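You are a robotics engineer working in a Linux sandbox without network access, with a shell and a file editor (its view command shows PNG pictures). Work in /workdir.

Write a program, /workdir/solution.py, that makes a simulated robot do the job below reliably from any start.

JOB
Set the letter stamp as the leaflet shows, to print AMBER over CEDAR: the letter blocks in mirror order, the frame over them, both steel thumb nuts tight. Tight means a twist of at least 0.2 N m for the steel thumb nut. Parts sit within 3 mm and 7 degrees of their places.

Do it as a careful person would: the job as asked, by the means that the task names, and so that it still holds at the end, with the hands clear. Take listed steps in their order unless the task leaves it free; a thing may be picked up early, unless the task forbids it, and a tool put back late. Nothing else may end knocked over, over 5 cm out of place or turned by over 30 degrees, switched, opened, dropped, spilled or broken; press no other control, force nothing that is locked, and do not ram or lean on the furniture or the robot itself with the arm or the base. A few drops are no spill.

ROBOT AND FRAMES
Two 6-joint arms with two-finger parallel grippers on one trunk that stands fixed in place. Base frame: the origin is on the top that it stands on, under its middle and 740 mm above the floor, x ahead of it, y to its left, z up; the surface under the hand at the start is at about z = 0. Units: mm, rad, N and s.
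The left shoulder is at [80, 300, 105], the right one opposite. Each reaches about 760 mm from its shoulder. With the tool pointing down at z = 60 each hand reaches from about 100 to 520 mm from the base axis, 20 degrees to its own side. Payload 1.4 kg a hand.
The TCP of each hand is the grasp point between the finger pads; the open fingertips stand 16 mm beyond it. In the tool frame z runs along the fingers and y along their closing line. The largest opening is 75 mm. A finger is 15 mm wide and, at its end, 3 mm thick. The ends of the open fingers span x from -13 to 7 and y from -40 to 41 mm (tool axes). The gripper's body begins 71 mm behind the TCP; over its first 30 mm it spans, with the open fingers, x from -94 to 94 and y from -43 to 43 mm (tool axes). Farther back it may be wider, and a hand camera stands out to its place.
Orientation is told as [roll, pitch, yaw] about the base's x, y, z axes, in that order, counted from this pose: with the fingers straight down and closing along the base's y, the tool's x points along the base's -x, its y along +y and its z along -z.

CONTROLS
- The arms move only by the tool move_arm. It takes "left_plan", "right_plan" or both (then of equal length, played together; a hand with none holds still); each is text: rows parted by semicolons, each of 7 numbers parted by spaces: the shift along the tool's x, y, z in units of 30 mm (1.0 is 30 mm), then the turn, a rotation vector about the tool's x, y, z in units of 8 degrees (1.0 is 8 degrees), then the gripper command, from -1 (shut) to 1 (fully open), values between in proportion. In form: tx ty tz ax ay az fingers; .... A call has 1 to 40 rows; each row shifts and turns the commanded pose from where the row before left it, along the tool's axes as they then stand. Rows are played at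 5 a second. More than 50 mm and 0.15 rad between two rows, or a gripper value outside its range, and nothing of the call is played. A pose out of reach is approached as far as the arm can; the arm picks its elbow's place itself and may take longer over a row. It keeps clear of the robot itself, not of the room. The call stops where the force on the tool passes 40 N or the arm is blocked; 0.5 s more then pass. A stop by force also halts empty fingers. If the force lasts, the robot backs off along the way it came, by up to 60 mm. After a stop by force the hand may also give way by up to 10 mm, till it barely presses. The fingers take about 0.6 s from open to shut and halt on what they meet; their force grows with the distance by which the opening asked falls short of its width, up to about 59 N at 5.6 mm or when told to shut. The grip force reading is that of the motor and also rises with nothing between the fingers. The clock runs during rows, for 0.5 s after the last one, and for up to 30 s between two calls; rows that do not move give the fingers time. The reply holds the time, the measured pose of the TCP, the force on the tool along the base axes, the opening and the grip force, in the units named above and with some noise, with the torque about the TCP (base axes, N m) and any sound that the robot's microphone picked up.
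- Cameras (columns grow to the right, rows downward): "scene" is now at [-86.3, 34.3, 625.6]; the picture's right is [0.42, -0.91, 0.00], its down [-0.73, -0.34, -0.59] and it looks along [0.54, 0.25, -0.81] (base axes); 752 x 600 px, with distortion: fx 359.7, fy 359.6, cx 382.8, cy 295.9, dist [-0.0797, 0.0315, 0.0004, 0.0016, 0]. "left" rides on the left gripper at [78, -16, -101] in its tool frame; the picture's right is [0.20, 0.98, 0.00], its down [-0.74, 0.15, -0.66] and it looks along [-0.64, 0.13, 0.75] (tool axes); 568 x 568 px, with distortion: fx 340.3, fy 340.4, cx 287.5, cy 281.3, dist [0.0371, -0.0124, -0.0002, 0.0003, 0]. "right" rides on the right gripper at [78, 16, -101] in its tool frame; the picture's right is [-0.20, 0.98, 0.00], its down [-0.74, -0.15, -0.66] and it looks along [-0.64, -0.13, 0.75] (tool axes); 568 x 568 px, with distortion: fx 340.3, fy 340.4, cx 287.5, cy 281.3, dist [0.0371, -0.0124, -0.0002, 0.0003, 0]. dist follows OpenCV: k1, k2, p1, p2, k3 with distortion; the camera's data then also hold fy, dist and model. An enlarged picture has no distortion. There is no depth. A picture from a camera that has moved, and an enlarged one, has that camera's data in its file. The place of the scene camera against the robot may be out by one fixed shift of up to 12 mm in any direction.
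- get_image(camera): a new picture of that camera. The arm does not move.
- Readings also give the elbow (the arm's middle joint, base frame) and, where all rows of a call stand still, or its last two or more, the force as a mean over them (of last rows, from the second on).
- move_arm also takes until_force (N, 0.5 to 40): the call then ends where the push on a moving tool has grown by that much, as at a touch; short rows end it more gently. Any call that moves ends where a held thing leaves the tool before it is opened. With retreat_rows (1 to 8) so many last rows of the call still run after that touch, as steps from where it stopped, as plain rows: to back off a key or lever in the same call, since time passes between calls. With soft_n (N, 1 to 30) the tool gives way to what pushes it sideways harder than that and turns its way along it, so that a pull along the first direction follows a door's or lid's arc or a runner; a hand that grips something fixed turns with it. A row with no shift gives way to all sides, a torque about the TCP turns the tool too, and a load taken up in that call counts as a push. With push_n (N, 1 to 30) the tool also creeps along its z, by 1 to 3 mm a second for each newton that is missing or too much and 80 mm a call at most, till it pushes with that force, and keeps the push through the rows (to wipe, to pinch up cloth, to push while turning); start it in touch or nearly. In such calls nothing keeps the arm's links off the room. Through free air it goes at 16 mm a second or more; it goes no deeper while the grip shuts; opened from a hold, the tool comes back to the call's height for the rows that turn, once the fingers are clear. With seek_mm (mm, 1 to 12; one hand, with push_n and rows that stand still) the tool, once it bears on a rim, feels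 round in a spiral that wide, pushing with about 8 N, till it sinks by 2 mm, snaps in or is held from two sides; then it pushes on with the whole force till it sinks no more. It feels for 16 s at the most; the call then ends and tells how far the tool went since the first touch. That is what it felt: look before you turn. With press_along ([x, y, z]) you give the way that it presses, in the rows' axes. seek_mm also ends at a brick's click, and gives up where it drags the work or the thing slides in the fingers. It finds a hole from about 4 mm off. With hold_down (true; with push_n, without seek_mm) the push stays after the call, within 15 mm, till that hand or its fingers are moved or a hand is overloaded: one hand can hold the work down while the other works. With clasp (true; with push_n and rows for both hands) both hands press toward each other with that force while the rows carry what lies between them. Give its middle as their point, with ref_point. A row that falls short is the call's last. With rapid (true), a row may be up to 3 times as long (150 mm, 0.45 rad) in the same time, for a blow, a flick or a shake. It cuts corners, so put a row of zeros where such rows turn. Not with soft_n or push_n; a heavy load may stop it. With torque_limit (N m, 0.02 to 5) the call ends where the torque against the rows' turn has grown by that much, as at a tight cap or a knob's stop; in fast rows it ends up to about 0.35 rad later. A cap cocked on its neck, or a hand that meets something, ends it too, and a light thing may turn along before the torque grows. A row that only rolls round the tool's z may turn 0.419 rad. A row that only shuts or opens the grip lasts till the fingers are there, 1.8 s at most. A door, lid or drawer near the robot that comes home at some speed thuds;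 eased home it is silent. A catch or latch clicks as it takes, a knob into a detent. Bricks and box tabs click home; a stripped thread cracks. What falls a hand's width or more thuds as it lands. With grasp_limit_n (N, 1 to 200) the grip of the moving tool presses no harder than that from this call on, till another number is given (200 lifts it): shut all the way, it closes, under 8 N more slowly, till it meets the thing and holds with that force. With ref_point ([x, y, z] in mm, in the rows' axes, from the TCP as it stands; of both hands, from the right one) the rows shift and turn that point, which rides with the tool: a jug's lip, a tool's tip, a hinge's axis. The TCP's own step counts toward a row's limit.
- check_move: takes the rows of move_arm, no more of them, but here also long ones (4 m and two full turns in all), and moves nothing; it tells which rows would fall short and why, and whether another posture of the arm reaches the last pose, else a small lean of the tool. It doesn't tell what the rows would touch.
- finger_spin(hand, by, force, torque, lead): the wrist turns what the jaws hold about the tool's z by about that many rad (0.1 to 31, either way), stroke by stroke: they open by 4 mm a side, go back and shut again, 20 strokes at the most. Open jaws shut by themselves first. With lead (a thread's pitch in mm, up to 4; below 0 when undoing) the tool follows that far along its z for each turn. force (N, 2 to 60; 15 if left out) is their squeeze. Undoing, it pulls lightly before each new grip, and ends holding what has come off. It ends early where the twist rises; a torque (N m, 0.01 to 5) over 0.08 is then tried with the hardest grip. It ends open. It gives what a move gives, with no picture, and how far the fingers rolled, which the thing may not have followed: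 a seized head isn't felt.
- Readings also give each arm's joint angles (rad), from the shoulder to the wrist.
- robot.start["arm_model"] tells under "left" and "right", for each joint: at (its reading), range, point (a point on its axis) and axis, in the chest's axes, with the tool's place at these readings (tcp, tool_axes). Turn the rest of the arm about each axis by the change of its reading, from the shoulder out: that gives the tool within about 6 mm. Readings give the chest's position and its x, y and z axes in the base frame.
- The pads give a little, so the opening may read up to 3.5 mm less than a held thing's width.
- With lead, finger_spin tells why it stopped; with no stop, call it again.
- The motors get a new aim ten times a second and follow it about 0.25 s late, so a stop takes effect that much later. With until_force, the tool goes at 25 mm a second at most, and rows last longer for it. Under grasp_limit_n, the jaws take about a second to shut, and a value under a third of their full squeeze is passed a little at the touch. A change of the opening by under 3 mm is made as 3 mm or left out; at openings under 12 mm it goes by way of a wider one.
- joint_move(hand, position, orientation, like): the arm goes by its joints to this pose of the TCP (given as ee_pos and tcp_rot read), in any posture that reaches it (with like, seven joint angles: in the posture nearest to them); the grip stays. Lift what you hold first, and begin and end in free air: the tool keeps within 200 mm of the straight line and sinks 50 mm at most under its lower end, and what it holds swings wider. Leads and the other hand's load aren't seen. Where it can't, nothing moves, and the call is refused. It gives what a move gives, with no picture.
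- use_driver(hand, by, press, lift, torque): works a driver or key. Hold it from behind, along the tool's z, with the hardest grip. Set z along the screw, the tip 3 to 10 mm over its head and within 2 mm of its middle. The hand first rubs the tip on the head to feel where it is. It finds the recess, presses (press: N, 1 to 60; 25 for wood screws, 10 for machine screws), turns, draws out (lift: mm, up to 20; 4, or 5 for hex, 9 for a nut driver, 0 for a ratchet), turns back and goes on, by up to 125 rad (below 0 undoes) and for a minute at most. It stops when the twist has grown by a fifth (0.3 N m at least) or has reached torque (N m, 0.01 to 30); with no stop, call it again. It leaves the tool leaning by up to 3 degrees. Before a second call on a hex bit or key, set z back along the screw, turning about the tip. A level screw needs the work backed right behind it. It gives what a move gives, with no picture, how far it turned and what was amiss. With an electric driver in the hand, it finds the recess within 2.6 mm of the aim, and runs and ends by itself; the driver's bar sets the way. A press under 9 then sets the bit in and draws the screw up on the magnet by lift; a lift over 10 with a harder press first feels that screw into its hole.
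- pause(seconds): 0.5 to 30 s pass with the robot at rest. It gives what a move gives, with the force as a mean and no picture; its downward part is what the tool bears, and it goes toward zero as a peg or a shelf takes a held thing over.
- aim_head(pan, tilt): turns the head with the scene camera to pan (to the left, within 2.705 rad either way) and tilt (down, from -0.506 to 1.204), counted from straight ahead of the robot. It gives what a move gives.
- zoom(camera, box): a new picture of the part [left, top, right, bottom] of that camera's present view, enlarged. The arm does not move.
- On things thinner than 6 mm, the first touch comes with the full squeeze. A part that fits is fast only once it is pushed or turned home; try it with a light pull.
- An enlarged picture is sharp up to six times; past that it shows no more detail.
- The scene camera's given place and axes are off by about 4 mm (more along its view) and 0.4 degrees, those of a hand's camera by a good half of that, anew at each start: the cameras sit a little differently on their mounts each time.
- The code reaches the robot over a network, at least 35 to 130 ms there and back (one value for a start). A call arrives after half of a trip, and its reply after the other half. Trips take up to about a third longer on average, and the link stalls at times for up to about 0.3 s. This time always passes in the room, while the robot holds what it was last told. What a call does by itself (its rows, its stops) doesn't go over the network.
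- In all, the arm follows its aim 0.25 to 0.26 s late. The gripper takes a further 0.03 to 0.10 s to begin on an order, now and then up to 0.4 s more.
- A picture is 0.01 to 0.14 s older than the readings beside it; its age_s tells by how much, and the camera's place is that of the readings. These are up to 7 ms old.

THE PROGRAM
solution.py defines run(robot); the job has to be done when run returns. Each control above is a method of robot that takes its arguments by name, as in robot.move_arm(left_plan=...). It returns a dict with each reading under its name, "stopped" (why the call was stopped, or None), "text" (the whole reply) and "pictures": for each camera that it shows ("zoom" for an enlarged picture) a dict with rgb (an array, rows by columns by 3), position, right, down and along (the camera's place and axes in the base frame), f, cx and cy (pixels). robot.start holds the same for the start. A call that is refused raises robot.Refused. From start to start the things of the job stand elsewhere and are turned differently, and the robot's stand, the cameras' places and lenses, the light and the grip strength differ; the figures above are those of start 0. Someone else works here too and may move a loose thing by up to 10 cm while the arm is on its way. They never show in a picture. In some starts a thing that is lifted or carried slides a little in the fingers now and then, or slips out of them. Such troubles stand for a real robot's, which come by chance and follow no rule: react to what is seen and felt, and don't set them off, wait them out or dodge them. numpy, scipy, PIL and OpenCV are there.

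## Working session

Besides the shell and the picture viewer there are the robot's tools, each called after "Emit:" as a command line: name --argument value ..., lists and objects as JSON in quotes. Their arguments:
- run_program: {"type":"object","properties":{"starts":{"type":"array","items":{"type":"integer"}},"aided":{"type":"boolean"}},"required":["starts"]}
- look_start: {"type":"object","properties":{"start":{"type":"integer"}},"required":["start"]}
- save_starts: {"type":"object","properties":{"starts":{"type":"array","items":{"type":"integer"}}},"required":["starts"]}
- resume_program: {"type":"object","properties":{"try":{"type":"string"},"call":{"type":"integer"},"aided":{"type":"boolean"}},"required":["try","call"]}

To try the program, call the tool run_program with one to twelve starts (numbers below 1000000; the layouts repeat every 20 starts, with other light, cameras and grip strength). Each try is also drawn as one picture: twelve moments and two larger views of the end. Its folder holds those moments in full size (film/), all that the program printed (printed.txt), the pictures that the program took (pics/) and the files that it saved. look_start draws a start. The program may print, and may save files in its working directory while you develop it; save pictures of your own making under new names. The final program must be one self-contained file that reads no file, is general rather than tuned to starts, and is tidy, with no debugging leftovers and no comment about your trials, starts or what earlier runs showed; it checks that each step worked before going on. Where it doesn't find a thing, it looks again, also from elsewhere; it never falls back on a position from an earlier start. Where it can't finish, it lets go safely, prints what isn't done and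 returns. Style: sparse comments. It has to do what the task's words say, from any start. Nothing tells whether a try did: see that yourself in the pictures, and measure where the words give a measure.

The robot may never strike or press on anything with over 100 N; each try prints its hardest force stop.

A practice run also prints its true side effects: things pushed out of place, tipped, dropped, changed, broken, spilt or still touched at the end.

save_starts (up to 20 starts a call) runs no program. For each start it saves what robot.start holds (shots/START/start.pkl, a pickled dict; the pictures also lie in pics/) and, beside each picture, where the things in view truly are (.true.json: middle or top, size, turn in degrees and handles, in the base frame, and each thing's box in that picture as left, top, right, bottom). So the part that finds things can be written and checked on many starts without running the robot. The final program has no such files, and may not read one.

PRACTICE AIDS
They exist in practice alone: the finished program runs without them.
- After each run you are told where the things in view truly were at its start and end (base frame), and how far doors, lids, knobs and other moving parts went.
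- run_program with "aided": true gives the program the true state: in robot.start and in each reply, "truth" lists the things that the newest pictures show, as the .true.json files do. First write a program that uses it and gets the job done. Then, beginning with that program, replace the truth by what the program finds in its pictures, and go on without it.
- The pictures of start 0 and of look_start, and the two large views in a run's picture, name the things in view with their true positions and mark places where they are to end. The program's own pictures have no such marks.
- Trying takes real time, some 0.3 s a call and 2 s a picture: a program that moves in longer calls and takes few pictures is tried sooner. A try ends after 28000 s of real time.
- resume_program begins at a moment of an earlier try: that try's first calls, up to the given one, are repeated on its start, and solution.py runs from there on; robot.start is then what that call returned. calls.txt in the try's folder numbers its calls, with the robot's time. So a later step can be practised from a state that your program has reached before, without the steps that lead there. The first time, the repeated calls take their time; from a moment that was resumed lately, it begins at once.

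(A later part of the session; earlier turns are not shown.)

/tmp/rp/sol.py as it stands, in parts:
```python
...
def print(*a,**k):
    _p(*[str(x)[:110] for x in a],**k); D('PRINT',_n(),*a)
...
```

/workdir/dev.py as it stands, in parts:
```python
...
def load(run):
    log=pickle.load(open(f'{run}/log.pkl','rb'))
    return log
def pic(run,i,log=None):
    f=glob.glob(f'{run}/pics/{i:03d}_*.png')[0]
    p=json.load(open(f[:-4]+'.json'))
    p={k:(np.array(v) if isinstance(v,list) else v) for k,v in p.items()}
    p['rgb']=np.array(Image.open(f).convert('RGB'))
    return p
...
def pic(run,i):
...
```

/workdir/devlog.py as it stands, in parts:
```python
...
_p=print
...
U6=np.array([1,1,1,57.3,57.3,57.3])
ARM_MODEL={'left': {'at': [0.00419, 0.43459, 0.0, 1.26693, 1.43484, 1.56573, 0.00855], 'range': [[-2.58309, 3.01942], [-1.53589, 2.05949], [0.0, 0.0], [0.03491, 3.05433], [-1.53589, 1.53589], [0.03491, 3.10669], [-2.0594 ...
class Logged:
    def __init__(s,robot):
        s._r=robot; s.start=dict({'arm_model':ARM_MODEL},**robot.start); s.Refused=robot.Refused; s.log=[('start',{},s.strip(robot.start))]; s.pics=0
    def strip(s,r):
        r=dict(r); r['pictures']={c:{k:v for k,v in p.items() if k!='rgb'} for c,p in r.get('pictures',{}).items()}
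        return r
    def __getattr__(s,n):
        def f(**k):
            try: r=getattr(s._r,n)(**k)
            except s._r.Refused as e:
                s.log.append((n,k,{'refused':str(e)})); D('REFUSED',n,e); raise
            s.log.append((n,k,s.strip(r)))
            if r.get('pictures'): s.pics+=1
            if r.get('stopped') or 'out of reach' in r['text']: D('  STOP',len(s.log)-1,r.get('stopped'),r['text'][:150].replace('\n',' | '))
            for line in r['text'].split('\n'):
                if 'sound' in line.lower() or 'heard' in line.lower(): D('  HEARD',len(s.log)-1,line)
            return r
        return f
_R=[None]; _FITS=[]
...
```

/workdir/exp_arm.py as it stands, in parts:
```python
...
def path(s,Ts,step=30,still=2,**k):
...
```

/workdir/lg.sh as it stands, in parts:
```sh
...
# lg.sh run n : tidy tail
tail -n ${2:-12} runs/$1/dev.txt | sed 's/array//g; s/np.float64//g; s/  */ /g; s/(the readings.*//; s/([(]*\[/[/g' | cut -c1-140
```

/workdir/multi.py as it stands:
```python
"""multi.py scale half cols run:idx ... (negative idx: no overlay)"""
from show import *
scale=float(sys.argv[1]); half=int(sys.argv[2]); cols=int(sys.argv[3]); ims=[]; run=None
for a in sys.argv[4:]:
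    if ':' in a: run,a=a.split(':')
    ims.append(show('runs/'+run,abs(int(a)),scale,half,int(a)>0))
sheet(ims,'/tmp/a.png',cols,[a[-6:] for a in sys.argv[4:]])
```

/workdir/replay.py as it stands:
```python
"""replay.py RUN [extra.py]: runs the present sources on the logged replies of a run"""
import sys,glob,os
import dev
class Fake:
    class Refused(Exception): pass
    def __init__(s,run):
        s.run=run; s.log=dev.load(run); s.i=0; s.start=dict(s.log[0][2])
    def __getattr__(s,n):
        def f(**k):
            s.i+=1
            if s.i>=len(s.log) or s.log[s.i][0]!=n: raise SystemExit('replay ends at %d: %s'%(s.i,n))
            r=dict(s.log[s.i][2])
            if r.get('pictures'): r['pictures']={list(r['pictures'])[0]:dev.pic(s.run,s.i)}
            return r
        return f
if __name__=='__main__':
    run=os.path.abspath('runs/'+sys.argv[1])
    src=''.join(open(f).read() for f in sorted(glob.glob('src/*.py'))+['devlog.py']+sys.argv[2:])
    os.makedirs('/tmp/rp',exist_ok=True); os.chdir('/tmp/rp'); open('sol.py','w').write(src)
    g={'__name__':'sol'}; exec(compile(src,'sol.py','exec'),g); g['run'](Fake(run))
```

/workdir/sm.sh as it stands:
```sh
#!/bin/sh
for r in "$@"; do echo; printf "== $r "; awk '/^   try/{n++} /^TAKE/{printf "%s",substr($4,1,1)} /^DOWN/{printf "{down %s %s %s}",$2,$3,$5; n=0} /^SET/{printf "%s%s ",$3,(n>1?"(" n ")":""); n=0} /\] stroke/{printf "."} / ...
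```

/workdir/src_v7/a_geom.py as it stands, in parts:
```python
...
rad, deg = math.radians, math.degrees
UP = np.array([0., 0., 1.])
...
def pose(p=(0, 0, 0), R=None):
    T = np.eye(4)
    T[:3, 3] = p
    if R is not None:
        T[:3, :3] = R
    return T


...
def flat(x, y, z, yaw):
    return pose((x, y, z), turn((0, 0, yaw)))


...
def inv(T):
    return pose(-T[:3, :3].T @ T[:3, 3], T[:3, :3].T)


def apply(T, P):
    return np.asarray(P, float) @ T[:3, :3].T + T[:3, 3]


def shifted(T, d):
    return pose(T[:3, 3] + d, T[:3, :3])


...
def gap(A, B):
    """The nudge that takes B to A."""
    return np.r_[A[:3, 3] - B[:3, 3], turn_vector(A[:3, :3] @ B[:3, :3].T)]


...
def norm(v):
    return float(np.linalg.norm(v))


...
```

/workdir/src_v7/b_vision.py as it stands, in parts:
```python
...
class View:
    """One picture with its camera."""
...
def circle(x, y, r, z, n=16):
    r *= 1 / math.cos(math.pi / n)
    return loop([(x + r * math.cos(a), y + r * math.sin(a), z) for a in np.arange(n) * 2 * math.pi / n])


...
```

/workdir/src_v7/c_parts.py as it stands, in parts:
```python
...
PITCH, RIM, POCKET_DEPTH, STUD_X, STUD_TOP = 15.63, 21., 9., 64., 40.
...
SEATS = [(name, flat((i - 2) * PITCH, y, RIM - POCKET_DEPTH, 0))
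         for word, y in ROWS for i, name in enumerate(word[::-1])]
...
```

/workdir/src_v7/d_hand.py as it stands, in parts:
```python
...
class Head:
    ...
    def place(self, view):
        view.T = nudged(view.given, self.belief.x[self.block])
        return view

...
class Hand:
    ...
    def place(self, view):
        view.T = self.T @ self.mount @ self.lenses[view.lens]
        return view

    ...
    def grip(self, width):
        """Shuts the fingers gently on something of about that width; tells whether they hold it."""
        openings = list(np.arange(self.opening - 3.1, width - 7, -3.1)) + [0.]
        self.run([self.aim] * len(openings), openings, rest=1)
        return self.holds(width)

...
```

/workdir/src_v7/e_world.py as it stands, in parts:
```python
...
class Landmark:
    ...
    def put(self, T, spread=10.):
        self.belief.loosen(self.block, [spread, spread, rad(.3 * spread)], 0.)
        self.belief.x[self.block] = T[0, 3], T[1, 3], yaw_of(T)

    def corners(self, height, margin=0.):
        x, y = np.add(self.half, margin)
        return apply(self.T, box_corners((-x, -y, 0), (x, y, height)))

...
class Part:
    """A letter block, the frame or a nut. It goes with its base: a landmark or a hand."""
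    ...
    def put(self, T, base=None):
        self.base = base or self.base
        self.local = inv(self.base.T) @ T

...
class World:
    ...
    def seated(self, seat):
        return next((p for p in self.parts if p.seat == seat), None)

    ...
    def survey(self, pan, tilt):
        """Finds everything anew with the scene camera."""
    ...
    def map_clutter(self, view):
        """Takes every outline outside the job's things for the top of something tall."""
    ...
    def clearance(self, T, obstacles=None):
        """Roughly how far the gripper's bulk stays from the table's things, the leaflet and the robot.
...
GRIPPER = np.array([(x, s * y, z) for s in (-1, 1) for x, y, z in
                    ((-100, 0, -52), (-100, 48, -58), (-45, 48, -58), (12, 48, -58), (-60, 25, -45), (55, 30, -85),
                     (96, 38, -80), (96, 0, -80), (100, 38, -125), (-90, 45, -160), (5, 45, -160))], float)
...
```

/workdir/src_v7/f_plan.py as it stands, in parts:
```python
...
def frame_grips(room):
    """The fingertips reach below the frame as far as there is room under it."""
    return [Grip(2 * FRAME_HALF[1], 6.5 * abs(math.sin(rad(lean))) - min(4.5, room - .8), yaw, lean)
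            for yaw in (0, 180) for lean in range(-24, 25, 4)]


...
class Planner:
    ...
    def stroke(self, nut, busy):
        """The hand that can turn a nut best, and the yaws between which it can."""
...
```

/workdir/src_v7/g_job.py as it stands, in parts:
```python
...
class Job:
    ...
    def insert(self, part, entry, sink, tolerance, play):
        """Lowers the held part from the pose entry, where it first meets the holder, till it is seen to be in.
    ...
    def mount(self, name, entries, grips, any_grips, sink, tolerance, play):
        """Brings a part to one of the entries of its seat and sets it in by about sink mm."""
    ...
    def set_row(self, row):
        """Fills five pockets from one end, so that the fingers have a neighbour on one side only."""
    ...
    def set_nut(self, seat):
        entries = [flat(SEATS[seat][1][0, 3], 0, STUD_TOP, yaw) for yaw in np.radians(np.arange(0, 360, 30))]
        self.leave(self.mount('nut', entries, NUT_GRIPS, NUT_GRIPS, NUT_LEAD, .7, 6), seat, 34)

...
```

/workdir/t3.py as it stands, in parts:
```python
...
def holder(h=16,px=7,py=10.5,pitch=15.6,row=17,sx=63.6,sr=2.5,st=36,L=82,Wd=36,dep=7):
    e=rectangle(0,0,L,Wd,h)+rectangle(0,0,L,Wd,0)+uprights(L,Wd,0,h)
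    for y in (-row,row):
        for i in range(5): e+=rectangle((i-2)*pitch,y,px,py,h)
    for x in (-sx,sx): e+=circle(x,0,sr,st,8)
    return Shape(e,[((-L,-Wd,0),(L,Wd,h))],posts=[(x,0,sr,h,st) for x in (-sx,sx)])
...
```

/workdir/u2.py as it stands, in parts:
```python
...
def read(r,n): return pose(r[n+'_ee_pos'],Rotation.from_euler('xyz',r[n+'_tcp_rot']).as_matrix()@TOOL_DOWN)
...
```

Emit:
run_program --starts '[43,44,45,46,47,48]'

```text
start 43: the program ran to its end; ended at 1420 s after 652 calls; force stops 0; side effects: none; picture: runs/040_start43/film.png
truly, at the start (base frame, mm): brass letter holder middle [164.0, 40.0, 21.0], turned 113.0 degrees; letter a middle [332.0, 184.0, 19.0], turned -74.0 degrees; letter a middle [343.0, 144.0, 19.0], turned -74.0 degrees; letter b middle [355.0, 104.0, 19.0], turned -74.0 degrees; letter c middle [367.0, 63.0, 19.0], turned -74.0 degrees; letter d middle [378.0, 23.0, 19.0], turned -74.0 degrees; letter e middle [390.0, -17.0, 19.0], turned -74.0 degrees; letter e middle [402.0, -58.0, 19.0], turned -74.0 degrees; letter m middle [313.0, 91.0, 19.0], turned -74.0 degrees; letter r middle [336.0, 11.0, 19.0], turned -74.0 degrees; letter r middle [348.0, -30.0, 19.0], turned -74.0 degrees; locking frame middle [406.0, 137.0, 21.0], turned -74.0 degrees; steel thumb nut middle [439.0, 24.0, 14.0], turned 106.0 degrees; steel thumb nut middle [455.0, -32.0, 14.0], turned 106.0 degrees; mould pipe middle [433.0, -225.0, 50.0], turned -90.0 degrees; mould pipe middle [343.0, -225.0, 50.0], turned -90.0 degrees
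truly, at the end (base frame, mm): brass letter holder middle [165.0, 40.0, 21.0], turned 113.0 degrees; letter a middle [186.0, 33.0, 25.0], turned 113.0 degrees; letter a middle [137.0, 63.0, 25.0], turned 112.0 degrees; letter b middle [149.0, 34.0, 25.0], turned 113.0 degrees; letter c middle [168.0, 76.0, 25.0], turned 112.0 degrees; letter d middle [180.0, 47.0, 25.0], turned 113.0 degrees; letter e middle [155.0, 19.0, 25.0], turned 113.0 degrees; letter e middle [174.0, 61.0, 25.0], turned 113.0 degrees; letter m middle [143.0, 48.0, 25.0], turned 113.0 degrees; letter r middle [161.0, 5.0, 25.0], turned 113.0 degrees; letter r middle [192.0, 18.0, 25.0], turned 112.0 degrees; locking frame middle [165.0, 41.0, 24.0], turned -67.0 degrees; steel thumb nut middle [189.0, -19.0, 35.0], turned 77.0 degrees; steel thumb nut middle [140.0, 99.0, 35.0], turned 21.0 degrees; cross divider middle [262.0, 390.0, 29.0], turned -90.0 degrees; cross divider middle [228.0, 390.0, 29.0], turned -90.0 degrees
Done: the stamp is set and both nuts are tight.
calls 653 pics 250

start 44: the program ran to its end; ended at 1490 s after 667 calls; force stops 0; side effects: none; picture: runs/040_start44/film.png
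truly, at the start (base frame, mm): brass letter holder middle [156.0, -15.0, 21.0], turned 126.0 degrees; letter a middle [358.0, 88.0, 19.0], turned -82.0 degrees; letter a middle [364.0, 46.0, 19.0], turned -82.0 degrees; letter b middle [370.0, 4.0, 19.0], turned -82.0 degrees; letter c middle [375.0, -37.0, 19.0], turned -82.0 degrees; letter d middle [381.0, -79.0, 19.0], turned -82.0 degrees; letter e middle [387.0, -120.0, 19.0], turned -82.0 degrees; letter e middle [392.0, -162.0, 19.0], turned -82.0 degrees; letter m middle [326.0, -1.0, 19.0], turned -82.0 degrees; letter r middle [337.0, -85.0, 19.0], turned -82.0 degrees; letter r middle [343.0, -126.0, 19.0], turned -82.0 degrees; locking frame middle [425.0, 30.0, 21.0], turned -82.0 degrees; steel thumb nut middle [441.0, -87.0, 14.0], turned 98.0 degrees; steel thumb nut middle [448.0, -144.0, 14.0], turned 98.0 degrees; mould pipe middle [433.0, -325.0, 50.0], turned -90.0 degrees; mould pipe middle [343.0, -325.0, 50.0], turned -90.0 degrees
truly, at the end (base frame, mm): brass letter holder middle [156.0, -15.0, 21.0], turned 126.0 degrees; letter a middle [179.0, -17.0, 25.0], turned 127.0 degrees; letter a middle [124.0, 1.0, 25.0], turned 126.0 degrees; letter b middle [143.0, -25.0, 25.0], turned 126.0 degrees; letter c middle [152.0, 20.0, 25.0], turned 126.0 degrees; letter d middle [170.0, -5.0, 25.0], turned 126.0 degrees; letter e middle [152.0, -37.0, 25.0], turned 126.0 degrees; letter e middle [161.0, 8.0, 25.0], turned 126.0 degrees; letter m middle [133.0, -13.0, 25.0], turned 126.0 degrees; letter r middle [189.0, -30.0, 25.0], turned 126.0 degrees; letter r middle [161.0, -50.0, 25.0], turned 126.0 degrees; locking frame middle [157.0, -15.0, 24.0], turned -54.0 degrees; steel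 thumb nut middle [119.0, 37.0, 35.0], turned 86.0 degrees; steel thumb nut middle [194.0, -67.0, 35.0], turned 113.0 degrees; mould pipe middle [253.0, -325.0, 50.0], turned -90.0 degrees; mould pipe middle [343.0, -325.0, 50.0], turned -90.0 degrees
Looking again: the tray is not where it was
Done: the stamp is set and both nuts are tight.
calls 668 pics 241

start 45: the program ran to its end; ended at 1345 s after 614 calls; force stops 0; side effects: none; picture: runs/040_start45/film.png
truly, at the start (base frame, mm): brass letter holder middle [156.0, -19.0, 21.0], turned 158.0 degrees; letter a middle [347.0, 151.0, 19.0], turned -84.0 degrees; letter a middle [352.0, 109.0, 19.0], turned -84.0 degrees; letter b middle [357.0, 67.0, 19.0], turned -84.0 degrees; letter c middle [361.0, 26.0, 19.0], turned -84.0 degrees; letter d middle [366.0, -16.0, 19.0], turned -84.0 degrees; letter e middle [370.0, -58.0, 19.0], turned -84.0 degrees; letter e middle [375.0, -100.0, 19.0], turned -84.0 degrees; letter m middle [313.0, 63.0, 19.0], turned -84.0 degrees; letter r middle [322.0, -21.0, 19.0], turned -84.0 degrees; letter r middle [327.0, -63.0, 19.0], turned -84.0 degrees; locking frame middle [412.0, 92.0, 21.0], turned -84.0 degrees; steel thumb nut middle [425.0, -26.0, 14.0], turned 96.0 degrees; steel thumb nut middle [431.0, -83.0, 14.0], turned 96.0 degrees; mould pipe middle [433.0, -225.0, 50.0], turned -90.0 degrees; mould pipe middle [343.0, -225.0, 50.0], turned -90.0 degrees
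truly, at the end (base frame, mm): brass letter holder middle [155.0, -19.0, 21.0], turned 159.0 degrees; letter a middle [120.0, -23.0, 25.0], turned 158.0 degrees; letter a middle [176.0, -9.0, 25.0], turned 159.0 degrees; letter b middle [149.0, -35.0, 25.0], turned 158.0 degrees; letter c middle [133.0, 9.0, 25.0], turned 159.0 degrees; letter d middle [161.0, -3.0, 25.0], turned 158.0 degrees; letter e middle [146.0, 3.0, 25.0], turned 158.0 degrees; letter e middle [164.0, -40.0, 25.0], turned 159.0 degrees; letter m middle [135.0, -29.0, 25.0], turned 159.0 degrees; letter r middle [178.0, -46.0, 25.0], turned 159.0 degrees; letter r middle [190.0, -15.0, 25.0], turned 159.0 degrees; locking frame middle [155.0, -19.0, 24.0], turned -22.0 degrees; steel thumb nut middle [215.0, -42.0, 35.0], turned 87.0 degrees; steel thumb nut middle [96.0, 5.0, 35.0], turned 54.0 degrees; cross divider middle [262.0, 390.0, 29.0], turned -90.0 degrees; cross divider middle [228.0, 390.0, 29.0], turned -90.0 degrees
Done: the stamp is set and both nuts are tight.
calls 615 pics 208

start 46: the program ran to its end; ended at 1185 s after 585 calls; force stops 0; side effects: none; picture: runs/040_start46/film.png
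truly, at the start (base frame, mm): brass letter holder middle [167.0, 106.0, 21.0], turned -126.0 degrees; letter a middle [348.0, 341.0, 19.0], turned -91.0 degrees; letter a middle [347.0, 299.0, 19.0], turned -91.0 degrees; letter b middle [346.0, 257.0, 19.0], turned -91.0 degrees; letter c middle [345.0, 215.0, 19.0], turned -91.0 degrees; letter d middle [344.0, 173.0, 19.0], turned -91.0 degrees; letter e middle [343.0, 131.0, 19.0], turned -91.0 degrees; letter e middle [342.0, 89.0, 19.0], turned -91.0 degrees; letter m middle [302.0, 258.0, 19.0], turned -91.0 degrees; letter r middle [300.0, 174.0, 19.0], turned -91.0 degrees; letter r middle [299.0, 132.0, 19.0], turned -91.0 degrees; locking frame middle [404.0, 274.0, 21.0], turned -91.0 degrees; steel thumb nut middle [401.0, 156.0, 14.0], turned 89.0 degrees; steel thumb nut middle [400.0, 98.0, 14.0], turned 89.0 degrees; letter l middle [303.0, 300.0, 19.0], turned -91.0 degrees; letter k middle [304.0, 342.0, 19.0], turned -91.0 degrees
truly, at the end (base frame, mm): brass letter holder middle [167.0, 106.0, 21.0], turned -125.0 degrees; letter a middle [162.0, 128.0, 25.0], turned -125.0 degrees; letter a middle [163.0, 71.0, 25.0], turned -125.0 degrees; letter b middle [181.0, 96.0, 25.0], turned -126.0 degrees; letter c middle [135.0, 90.0, 25.0], turned -125.0 degrees; letter d middle [153.0, 115.0, 25.0], turned -125.0 degrees; letter e middle [144.0, 103.0, 25.0], turned -126.0 degrees; letter e middle [190.0, 109.0, 25.0], turned -125.0 degrees; letter m middle [172.0, 83.0, 25.0], turned -125.0 degrees; letter r middle [199.0, 122.0, 25.0], turned -126.0 degrees; letter r middle [171.0, 141.0, 25.0], turned -124.0 degrees; locking frame middle [167.0, 105.0, 24.0], turned -125.0 degrees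; steel thumb nut middle [204.0, 158.0, 35.0], turned 35.0 degrees; steel thumb nut middle [130.0, 54.0, 35.0], turned 3.0 degrees; letter k middle [304.0, 342.0, 19.0], turned -91.0 degrees; letter l middle [303.0, 300.0, 19.0], turned -91.0 degrees
Done: the stamp is set and both nuts are tight.
calls 586 pics 209

start 47: the program ran to its end; ended at 1318 s after 631 calls; force stops 0; side effects: none; picture: runs/040_start47/film.png
truly, at the start (base frame, mm): brass letter holder middle [200.0, 49.0, 21.0], turned 5.0 degrees; letter a middle [386.0, 133.0, 19.0], turned -86.0 degrees; letter a middle [389.0, 91.0, 19.0], turned -86.0 degrees; letter b middle [392.0, 49.0, 19.0], turned -86.0 degrees; letter c middle [395.0, 7.0, 19.0], turned -86.0 degrees; letter d middle [398.0, -34.0, 19.0], turned -86.0 degrees; letter e middle [400.0, -76.0, 19.0], turned -86.0 degrees; letter e middle [403.0, -118.0, 19.0], turned -86.0 degrees; letter m middle [348.0, 46.0, 19.0], turned -86.0 degrees; letter r middle [354.0, -38.0, 19.0], turned -86.0 degrees; letter r middle [357.0, -79.0, 19.0], turned -86.0 degrees; locking frame middle [448.0, 71.0, 21.0], turned -86.0 degrees; steel thumb nut middle [456.0, -46.0, 14.0], turned 94.0 degrees; steel thumb nut middle [461.0, -104.0, 14.0], turned 94.0 degrees; mould pipe middle [433.0, -225.0, 50.0], turned -90.0 degrees; mould pipe middle [343.0, -225.0, 50.0], turned -90.0 degrees
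truly, at the end (base frame, mm): brass letter holder middle [200.0, 50.0, 21.0], turned 4.0 degrees; letter a middle [186.0, 32.0, 25.0], turned 4.0 degrees; letter a middle [230.0, 69.0, 25.0], turned 4.0 degrees; letter b middle [199.0, 67.0, 25.0], turned 4.0 degrees; letter c middle [232.0, 36.0, 25.0], turned 4.0 degrees; letter d middle [202.0, 33.0, 25.0], turned 4.0 degrees; letter e middle [184.0, 66.0, 25.0], turned 4.0 degrees; letter e middle [217.0, 34.0, 25.0], turned 4.0 degrees; letter m middle [215.0, 68.0, 25.0], turned 4.0 degrees; letter r middle [168.0, 65.0, 25.0], turned 4.0 degrees; letter r middle [170.0, 31.0, 25.0], turned 4.0 degrees; locking frame middle [201.0, 50.0, 24.0], turned -176.0 degrees; steel thumb nut middle [264.0, 54.0, 35.0], turned 87.0 degrees; steel thumb nut middle [136.0, 46.0, 35.0], turned 80.0 degrees; cross divider middle [262.0, 390.0, 29.0], turned -90.0 degrees; cross divider middle [228.0, 390.0, 29.0], turned -90.0 degrees
Looking again: the left hand stopped: stopped in row 5 (left hand): the held thing left the tool; the commanded pose is now t
Done: the stamp is set and both nuts are tight.
calls 632 pics 233

start 48: the program ran to its end; ended at 1674 s after 808 calls; force stops 0; side effects: none; picture: runs/040_start48/film.png
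truly, at the start (base frame, mm): brass letter holder middle [207.0, 205.0, 21.0], turned 92.0 degrees; letter a middle [363.0, 269.0, 19.0], turned -93.0 degrees; letter a middle [360.0, 227.0, 19.0], turned -93.0 degrees; letter b middle [358.0, 186.0, 19.0], turned -93.0 degrees; letter c middle [356.0, 144.0, 19.0], turned -93.0 degrees; letter d middle [353.0, 102.0, 19.0], turned -93.0 degrees; letter e middle [351.0, 60.0, 19.0], turned -93.0 degrees; letter e middle [348.0, 18.0, 19.0], turned -93.0 degrees; letter m middle [314.0, 188.0, 19.0], turned -93.0 degrees; letter r middle [309.0, 104.0, 19.0], turned -93.0 degrees; letter r middle [307.0, 62.0, 19.0], turned -93.0 degrees; locking frame middle [417.0, 200.0, 21.0], turned -93.0 degrees; steel thumb nut middle [410.0, 82.0, 14.0], turned 87.0 degrees; steel thumb nut middle [407.0, 24.0, 14.0], turned 87.0 degrees; letter k middle [319.0, 272.0, 19.0], turned -93.0 degrees; letter l middle [317.0, 230.0, 19.0], turned -93.0 degrees
truly, at the end (base frame, mm): brass letter holder middle [207.0, 205.0, 21.0], turned 92.0 degrees; letter a middle [225.0, 191.0, 25.0], turned 92.0 degrees; letter a middle [189.0, 236.0, 25.0], turned 92.0 degrees; letter b middle [190.0, 205.0, 25.0], turned 92.0 degrees; letter c middle [223.0, 237.0, 25.0], turned 92.0 degrees; letter d middle [224.0, 206.0, 25.0], turned 93.0 degrees; letter e middle [191.0, 189.0, 25.0], turned 92.0 degrees; letter e middle [223.0, 222.0, 25.0], turned 92.0 degrees; letter m middle [189.0, 221.0, 25.0], turned 93.0 degrees; letter r middle [192.0, 173.0, 25.0], turned 92.0 degrees; letter r middle [225.0, 175.0, 25.0], turned 92.0 degrees; locking frame middle [207.0, 205.0, 24.0], turned 92.0 degrees; steel thumb nut middle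 [210.0, 141.0, 35.0], turned 67.0 degrees; steel thumb nut middle [205.0, 269.0, 35.0], turned -147.0 degrees; letter k middle [319.0, 272.0, 19.0], turned -93.0 degrees; letter l middle [317.0, 230.0, 19.0], turned -93.0 degrees
Looking again: the letter E was not gripped
Looking again: the nut was not gripped
Done: the stamp is set and both nuts are tight.
calls 809 pics 265
```

```bash
cd /workdir; ./sm.sh 040_start43 040_start44 040_start45 040_start46 040_start47 040_start48 | grep -v "torque grew" | tr -d '\n' | sed 's/== /\n== /g; s/  */ /g; s/PRINT [0-9]* Done[^=]*//g' | cut -c1-520; echo; for s in 44 47 48; do grep -B7 -A1 "^PRINT.*Looking" runs/040_start$s/dev.txt | sed 's/array//g; s/  */ /g' | cut -c1-130; done
```

```text
== 040_start43 rR(2) rE(2) l{down 92 B 0.0}lB l{down 128 M 0.0}lM l{down 168 A 0.0}lA l{down 205 C 0.0}lC rE rD l{down 301 A 0.0}lA(2) rR lframe frame lnut ..............T lnut ..............T == 040_start44 rR rE r{down 71 B 0.0}rB r{down 107 M 0.0}rM l{down 148 A 0.0}lA rR l{down 210 A 0.0}lA rD(2) rE rC rframe(2) frame rnut ..............T r PRINT 477 Looking again: the tray is not where it wasrnut .........................T == 040_start45 rR rE rB rM lA rR(2) rA rD rE(2) rC lframe frame lnut ..............T rnu

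 [472] sight right tray (([ 0.61, -0.77, -2.33, 0.34, -0.01, 0.46]), 0.96, 32) 0.1
 [472] find nut [-0.26 0.59 0.01 -0. -0. 0.06] 0.2
 [474] sight right tray (([ 2.47, 0.32, 1.59, 0.07, 0.04, -0.46]), 1.0, 25) 0.1
 [474] find nut [-1.54 0. -0. 0. 0. 0.01] 0.2
 [474] settled [ 0.04 -0.73 0.95 0.18 0.34 0.09]
 [476] grip 24.5 True
 [477] sight right tray None 0.1
PRINT 477 Looking again: the tray is not where it was
 [485] sight head tray (([ 0.6 , 0.05, -0.36, -0.03, -0.29, -0.01]), 0.95, 207) 0.2
 [281] sight left tray (([-0.17, 0.84, -0.12, -0.01, -0.02, 0.03]), 0.91, 82) 0.1
 [281] find nut [ 0.02 -0.05 0. 0. -0. -0. ] 0.2
 [281] settled [-0.15 0.25 -0.59 0.11 -0.09 -0.12]
 [283] grip 24.7 True
 [284] sight left tray (([-1.21, -0.96, -0.9 , 0.11, -0.3 , -0.1 ]), 0.93, 62) 0.1
 [285] in_hand nut standing [-0.18 0.3 0.1 -0. 0.04 0. ] 0.98 41
 STOP 287 stopped in row 5 (left hand): the held thing left the tool; the commanded pose is now the measured one clock: 570.0 | le
PRINT 287 Looking again: the left hand stopped: stopped in row 5 (left hand): the held thing left the tool; the commanded pose is 
 [295] sight head tray (([ 2.29, 0.11, -2.89, -0.19, -0.25, -0.1 ]), 0.93, 210) 0.2
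 [160] seat 9 C True [0.28 0.09 0.61 0.28 0.24 0.04] 0.97 107 0.92
SET 160 C
TAKE 160 E left lean 0
 [163] sight left tray (([ 0.73, -0.1 , 0.25, 0.11, 0.2 , -0.2 ]), 0.91, 201) 0.1
 [163] find E [ 0.04 -0.05 0. 0. 0. -0.56] 0.9
 [163] settled [ 0.33 -0.07 -3.99 -0.24 0.26 -1.13]
 [165] grip 0.0 False
PRINT 165 Looking again: the letter E was not gripped
 [173] sight head tray (([-1.07, 0.87, 1.94, 0.16, -0.04, 0.14]), 0.96, 231) 0.2
--
 [461] find nut [-1.49 -0.99 0. 0. -0. 0. ] 0.2
 [463] sight left tray (([-0.31, 0.25, 0.2 , 0.06, 0.03, 0.03]), 0.99, 72) 0.1
 [463] find nut [-0.33 -0.07 -0. 0. -0. -0. ] 0.2
 [465] sight left tray (([ 0.42, 0.11, -0.09, 0.06, -0.04, 0. ]), 0.97, 76) 0.1
 [465] find nut [ 0.31 0.16 0. -0. 0. -0. ] 0.2
 [465] settled [ 0.99 0.84 -1.08 0.45 -0.44 -0.05]
 [467] grip 0.0 False
PRINT 467 Looking again: the nut was not gripped
 [475] sight head tray (([ 0.62, -0.1 , 0.3 , 0. , -0.79, -0.07]), 0.98, 231) 0.2
```

```bash
cd /workdir && grep "survey" runs/040_start48/dev.txt | sed 's/\.[0-9]//g' | grep -o " E([^)]*)\| nut([^)]*)\|survey" | tr -d '\n' | sed 's/survey/\n/g'; echo; python - <<'EOF'
import pickle,numpy as np
log=pickle.load(open('/workdir/runs/040_start48/log.pkl','rb'))
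for i in (161,162,164,165,166,464,466,467,468):
    n,k,r=log[i]; print(i,n,len(k.get('left_plan','').split(';')),r.get('left_ee_pos'),r.get('left_wrist_force'),r.get('left_width'),r.get('clock'))
EOF
./py multi.py 0.8 0 3 040_start48:163 -175 -176 465 -477 -478
```

```text
 E(345,24,6,-94) E(348,66,6,-94) nut(408,88,6,-0) nut(404,30,6,0)
 E(178,187,12,92) E(335,16,6,-94) nut(394,23,6,0) nut(398,81,6,-0)
 E(179,188,12,92) E(211,220,12,92) nut(394,24,6,0) nut(398,81,6,-0)
 E(177,189,12,92) E(210,221,12,92) nut(196,141,27,92) nut(392,24,6,0)
 E(178,189,12,92) E(211,222,12,92) nut(197,141,27,92) nut(192,269,28,92)
161 move_arm 40 [346.0, 10.9, 64.3] [-2.2, 3.0, -1.0] 27.0 340.8
162 move_arm 5 [345.5, 11.9, 58.2] [-0.3, 0.2, 0.2] 27.0 342.4
164 move_arm 5 [345.4, 11.6, 47.8] [-4.9, 5.0, 25.0] 26.6 345.2
165 move_arm 8 [358.8, 6.8, 48.2] [-0.3, 6.2, 22.4] 0.0 347.6
166 move_arm 3 [358.8, 6.8, 48.2] [0.3, 6.6, 23.1] 0.0 348.9
464 move_arm 11 [402.9, 16.7, 49.3] [1.9, -1.9, 9.1] 37.7 1027.4
466 move_arm 5 [400.7, 14.9, 40.2] [-0.9, 7.6, 24.5] 37.7 1029.4
467 move_arm 8 [396.5, 9.1, 39.1] [-3.6, 4.3, 25.3] 0.0 1031.8
468 move_arm 3 [396.6, 9.1, 39.1] [-3.1, 4.2, 25.1] 0.0 1033.0
```

View /tmp/a.png

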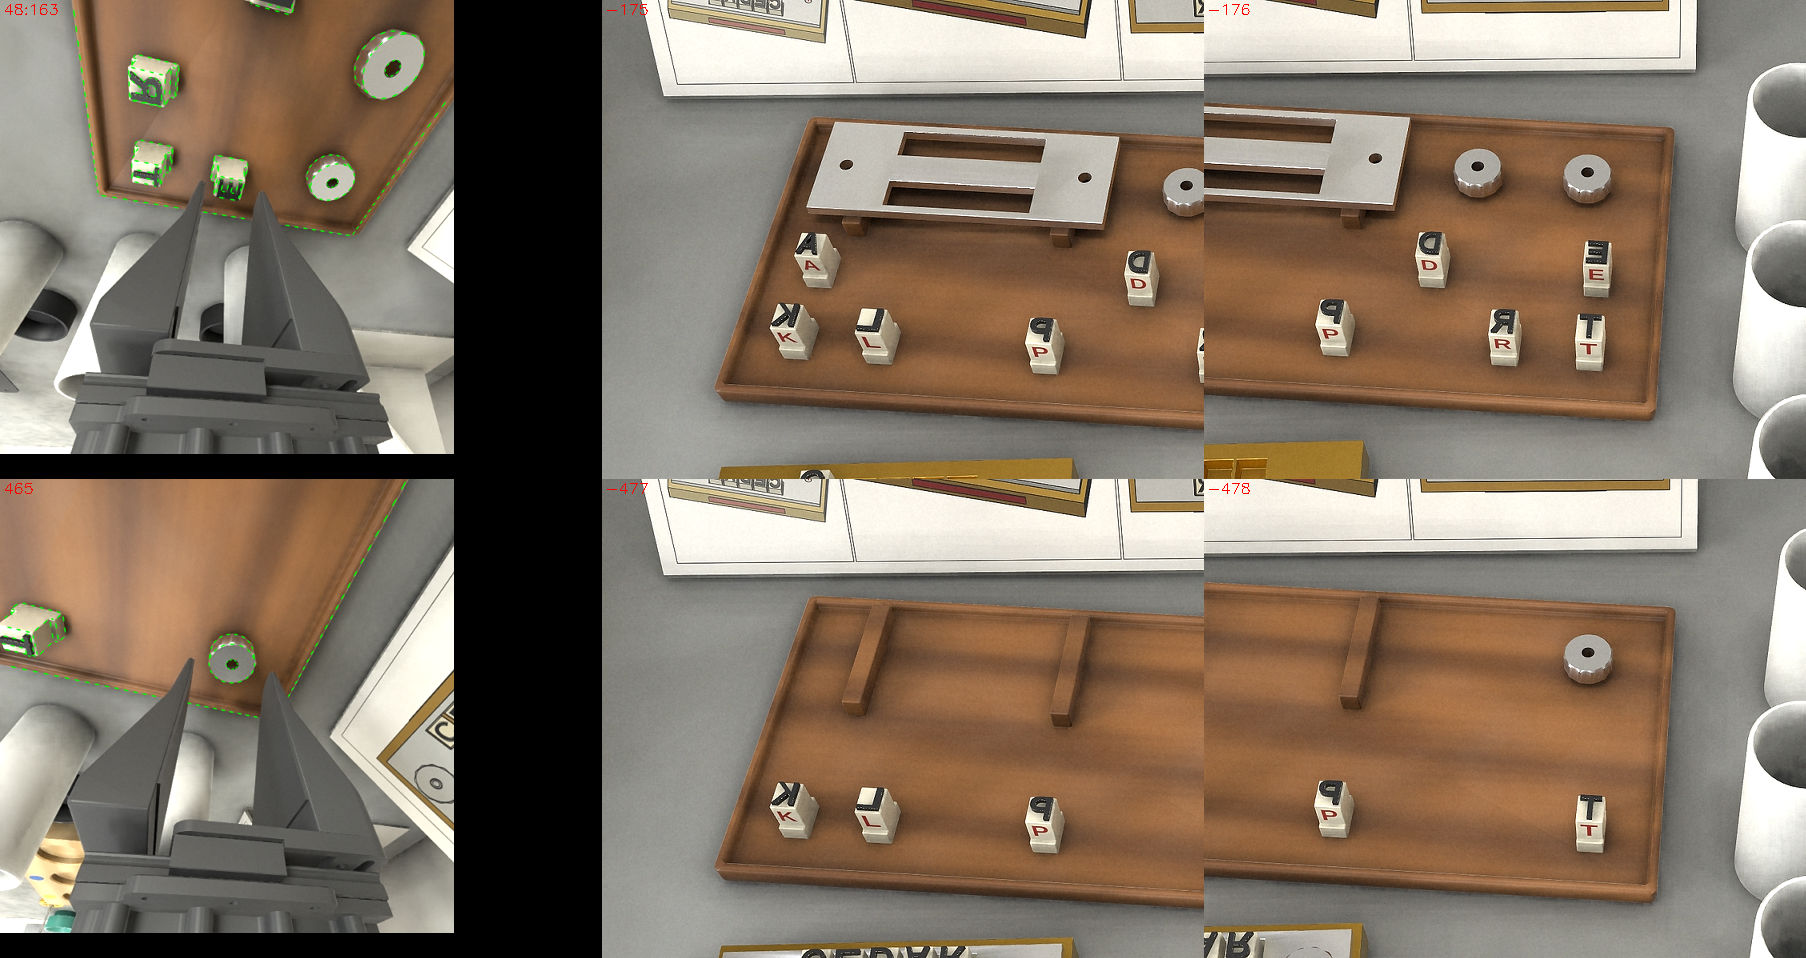

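```bash
cd /workdir && cat > /tmp/z32.py <<'EOF'
import sys,glob,os,time,pickle
sys.path.insert(0,'/workdir')
from replay import Fake
import dev
src=''.join(open(f).read() for f in sorted(glob.glob('src/*.py'))+['devlog.py'])
RUN=os.path.abspath('runs/040_start48'); os.chdir('/tmp/rp'); exec(src)
f=Fake(RUN); r=_R[0]=Logged(f); job=Job(r); w=job.world; f.i=4; w.survey(0,1)
F={x[0]:x for x in pickle.load(open(RUN+'/fits.pkl','rb'))}
im=np.full((700,900,3),255,np.uint8)
px=lambda p:(int(450-p[1]*1.4+100),int(800-p[0]*1.4))
for p in w.clutter: cv2.circle(im,px(p),2,(0,0,255) if p[2]>50 else (200,200,200),-1)
cv2.polylines(im,[np.array([px(p) for p in w.tray.corners(0)[[0,2,6,4]]])],True,(0,100,200))
for i,c in ((163,(255,0,0)),(465,(0,150,0))):
    T=F[i][5]; d=dict(F[i][4]); T=w.tray.T@inv(d['tray'])@T; T=shifted(T,-19*UP)
    _p(i,T[:3,3],T[:3,0],w.clearance(T),apply(T,GRIPPER)[:5,2])
    for p in apply(T,GRIPPER): cv2.circle(im,px(p),4,c,-1 if p[2]<104 else 1)
cv2.imwrite('/tmp/b.png',np.hstack([im,cv2.resize(dev.pic(RUN,7)['rgb'][...,::-1],(877,700))]))
EOF
./py /tmp/z32.py
```

```text
163 [345.65  27.36  38.79] [0.06 1.   0.  ] 3.5120150655337015 [90.34 96.14 96.38 96.64 83.42]
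465 [401.47  28.76  27.58] [ 0.01  1.   -0.01] 1.6664153642005621 [80.36 86.72 86.29 85.85 73.24]
```

View /tmp/b.png

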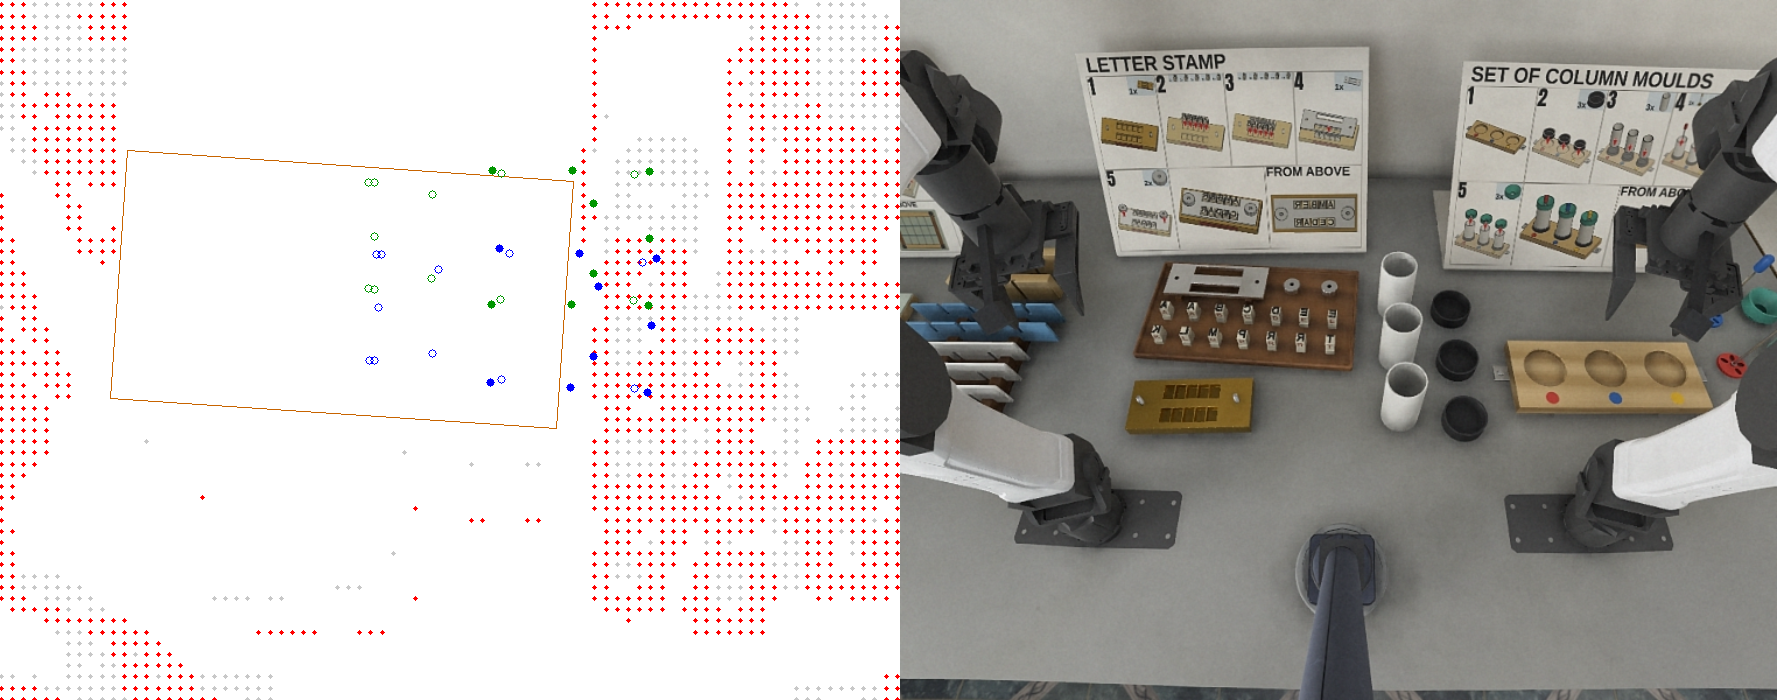

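```bash
cd /workdir && cat > /tmp/z33.py <<'EOF'
"""caches the first survey of runs"""
import sys,glob,os,time,pickle
sys.path.insert(0,'/workdir')
from replay import Fake
import dev
src=''.join(open(f).read() for f in sorted(glob.glob('src/*.py'))+['devlog.py'])
runs=[os.path.abspath('runs/'+r) for r in sys.argv[2:]]
d='/tmp/rp'+sys.argv[1]; os.makedirs(d,exist_ok=True); os.makedirs('/tmp/sv',exist_ok=True); os.chdir(d); exec(src)
for RUN in runs:
    f=Fake(RUN); r=_R[0]=Logged(f); job=Job(r); w=job.world; f.i=4; w.survey(0,1)
    H=dict(pickle.load(open(RUN+'/fits.pkl','rb'))[-1][4])['holder']; T=w.holder.T
    if abs(gap(H,T)[5])>1.6: T=T@flat(0,0,0,math.pi)
    pickle.dump(dict(run=RUN,holder=T,tray=w.tray.T,parts=[(p.name,p.T) for p in w.parts],head=w.head.place(w.head.wide).T),open('/tmp/sv/%02d.pkl'%(int(RUN[-2:])%20),'wb'))
EOF
(./py /tmp/z33.py a 025_start29 025_start30 026_start31 026_start32 026_start33 026_start34 027_start35 027_start36 027_start37 027_start38 > /tmp/oa.txt 2>&1 &) ; ./py /tmp/z33.py b 034_start39 034_start40 034_start41 034_start42 040_start43 040_start44 040_start45 040_start46 040_start47 040_start48; sleep 25; cat /tmp/oa.txt; ls /tmp/sv | wc -l
cat > /tmp/z34.py <<'EOF'
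"""plans whole jobs offline: z34.py srcdir slice"""
import sys,glob,os,time,pickle
sys.path.insert(0,'/workdir')
from replay import Fake
import dev
exec(''.join(open(f).read() for f in sorted(glob.glob(sys.argv[1]+'/*.py'))))
_s=open('devlog.py').read(); exec(_s[_s.index('ARM_MODEL='):_s.index('class Logged')])
def setup(k):
    S=pickle.load(open('/tmp/sv/%02d.pkl'%k,'rb')); f=Fake(S['run']); f.start=dict({'arm_model':ARM_MODEL},**f.start)
    job=Job(f); w=job.world; w.tray.put(S['tray'],.1); w.holder.put(S['holder'],.1); w.leaflet=w.tray.T@pose((0,100,0))
    w.parts=[Part(n,T,w.tray) for n,T in S['parts']]; v=View(dev.pic(S['run'],7)); v.T=S['head']; w.map_clutter(v); return job,w
def old_apart(w,T):
    P=apply(T,GRIPPER); near=w.clutter
    return np.maximum(np.linalg.norm(P[:,None,:2]-near[:,:2],axis=2),P[:,2:]-near[:,2]+8).min(initial=99)
if __name__=='__main__':
  for k in eval('range(20)[%s]'%sys.argv[2]):
    job,w=setup(k); out=[]; t=time.time()
    def take(hand,part,grip):
        a=old_apart(w,part.T@grip.T); job.hand=hand; job.g=grip
        out.append(hand.side[0]+part.name[0]+('!%d'%a if a<7 else ''))
    def down(part,mark,stop):
        a=old_apart(w,mark.T@stop@job.g.T); part.put(mark.T@stop); out[-1]='{'+out[-1]+('^%d'%a if a<7 else '')+'}'
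    def insert(part,entry,*a):
        a=old_apart(w,w.holder.T@entry@job.g.T); out[-1]+=('^%d'%a if a<7 else ''); return True
    def leave(part,seat,o): part.base,part.local,part.seat=w.holder,SEATS[seat][1],seat
    job.take,job.set_down,job.insert,job.leave,job.call=take,down,insert,leave,lambda *a:False
    try:
        for row in (range(5),range(5,10)): job.set_row(row)
        g=frame_grips(12); leave(job.mount('frame',[flat(0,0,STUD_TOP,y) for y in (0,math.pi)],g,g,8,.7,30),10,0)
        for s in (11,12):
            job.set_nut(s); h,a,b=job.planner.stroke(w.seated(s).T,job.hand); job.hand=h; out.append('%d'%deg(a-b))
    except Trouble as e: out.append(str(e))
    print(k,' '.join(out),'%ds'%(time.time()-t),flush=True)
EOF
(./py /tmp/z34.py src_v7 0::2 > /tmp/oa.txt 2>&1 &); ./py /tmp/z34.py src_v7 1::2 > /tmp/ob.txt; sleep 8; sort -n /tmp/oa.txt /tmp/ob.txt
```

```text
20
0 lA lM lB lE lR lC lE lD lA lR lf ln 155 ln 175 2s
1 rR rE rB rM {rA} rA rR rA!5 rD rE rC rf rn 175 rn 170 7s
2 lA!1 {lM} lM {lB} lB rE rR {rC} rC rE {rD} rD {rA} rA {rR} rR rf rn 175 rn 105 14s
3 rR rE {lB} lB {lM} lM {lA} lA {lC} lC rE!4 rD lA!1 rR lf ln 175 ln 175 9s
4 rR rE {rB} rB {rM} rM {rA} lA rC rE rD {rA} rA rR rf rn 175 rn 95 10s
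5 rR rE rB rM lA^3 rR rA rD rE rC lf ln 175 rn 85 4s
6 lA lM lB lE lR lR lA!6 lD lE lC lf ln 175 ln 95 2s
7 lA lM lB lE lR lC rE rD lA lR lf!5 rn 175 rn 175 2s
8 lR lE lB lM lA lC lE lD lA lR!0 lf ln 150 ln!4 55 3s
9 lR {lE} lE lB lM lA {lR} lR lA!2 lD {lE} lE lC lf ln 175 rn!6 175 7s
10 lR rE rB rM rA rR!6 rA rD rE rC rf rn 85 rn 175 2s
11 lA lM lB rE!6^6 rR rR!6 rA rD rE rC rf rn 120 rn 175 4s
12 lA lM lB lE lR lC lE lD lA lR lf ln 175 rn 175 2s
13 rR rE!5 {rB} rB {rM} rM {lA} lA {lC} lC rE!4 rD lA!3^5 {rR} rR rf rn 175 rn 175 10s
14 lA lM lB lE lR lC rE rD lA lR lf ln 175 rn 175 2s
15 {lR} lR {lE} lE lB {lM} lM lA!3 {lR} lR lA {lD} lD rE!2 {lC} lC lf ln 95 rn 110 12s
16 lA lM lB lE lR lC rE rD lA lR lf!5 rn 175 rn 175 2s
17 rR rE rB rM rA rC rE rD rA rR rf rn 175 rn 95 3s
18 lA^3 {rM} rM {rB} rB rE rR {rC} rC rE!3 rD {rA} rA rR rf^4 rn 175 rn 175 8s
19 lA lM lB lE!6 lR lC lE!3 lD lA {lR} lR lf ln 75 ln 65 5s
```

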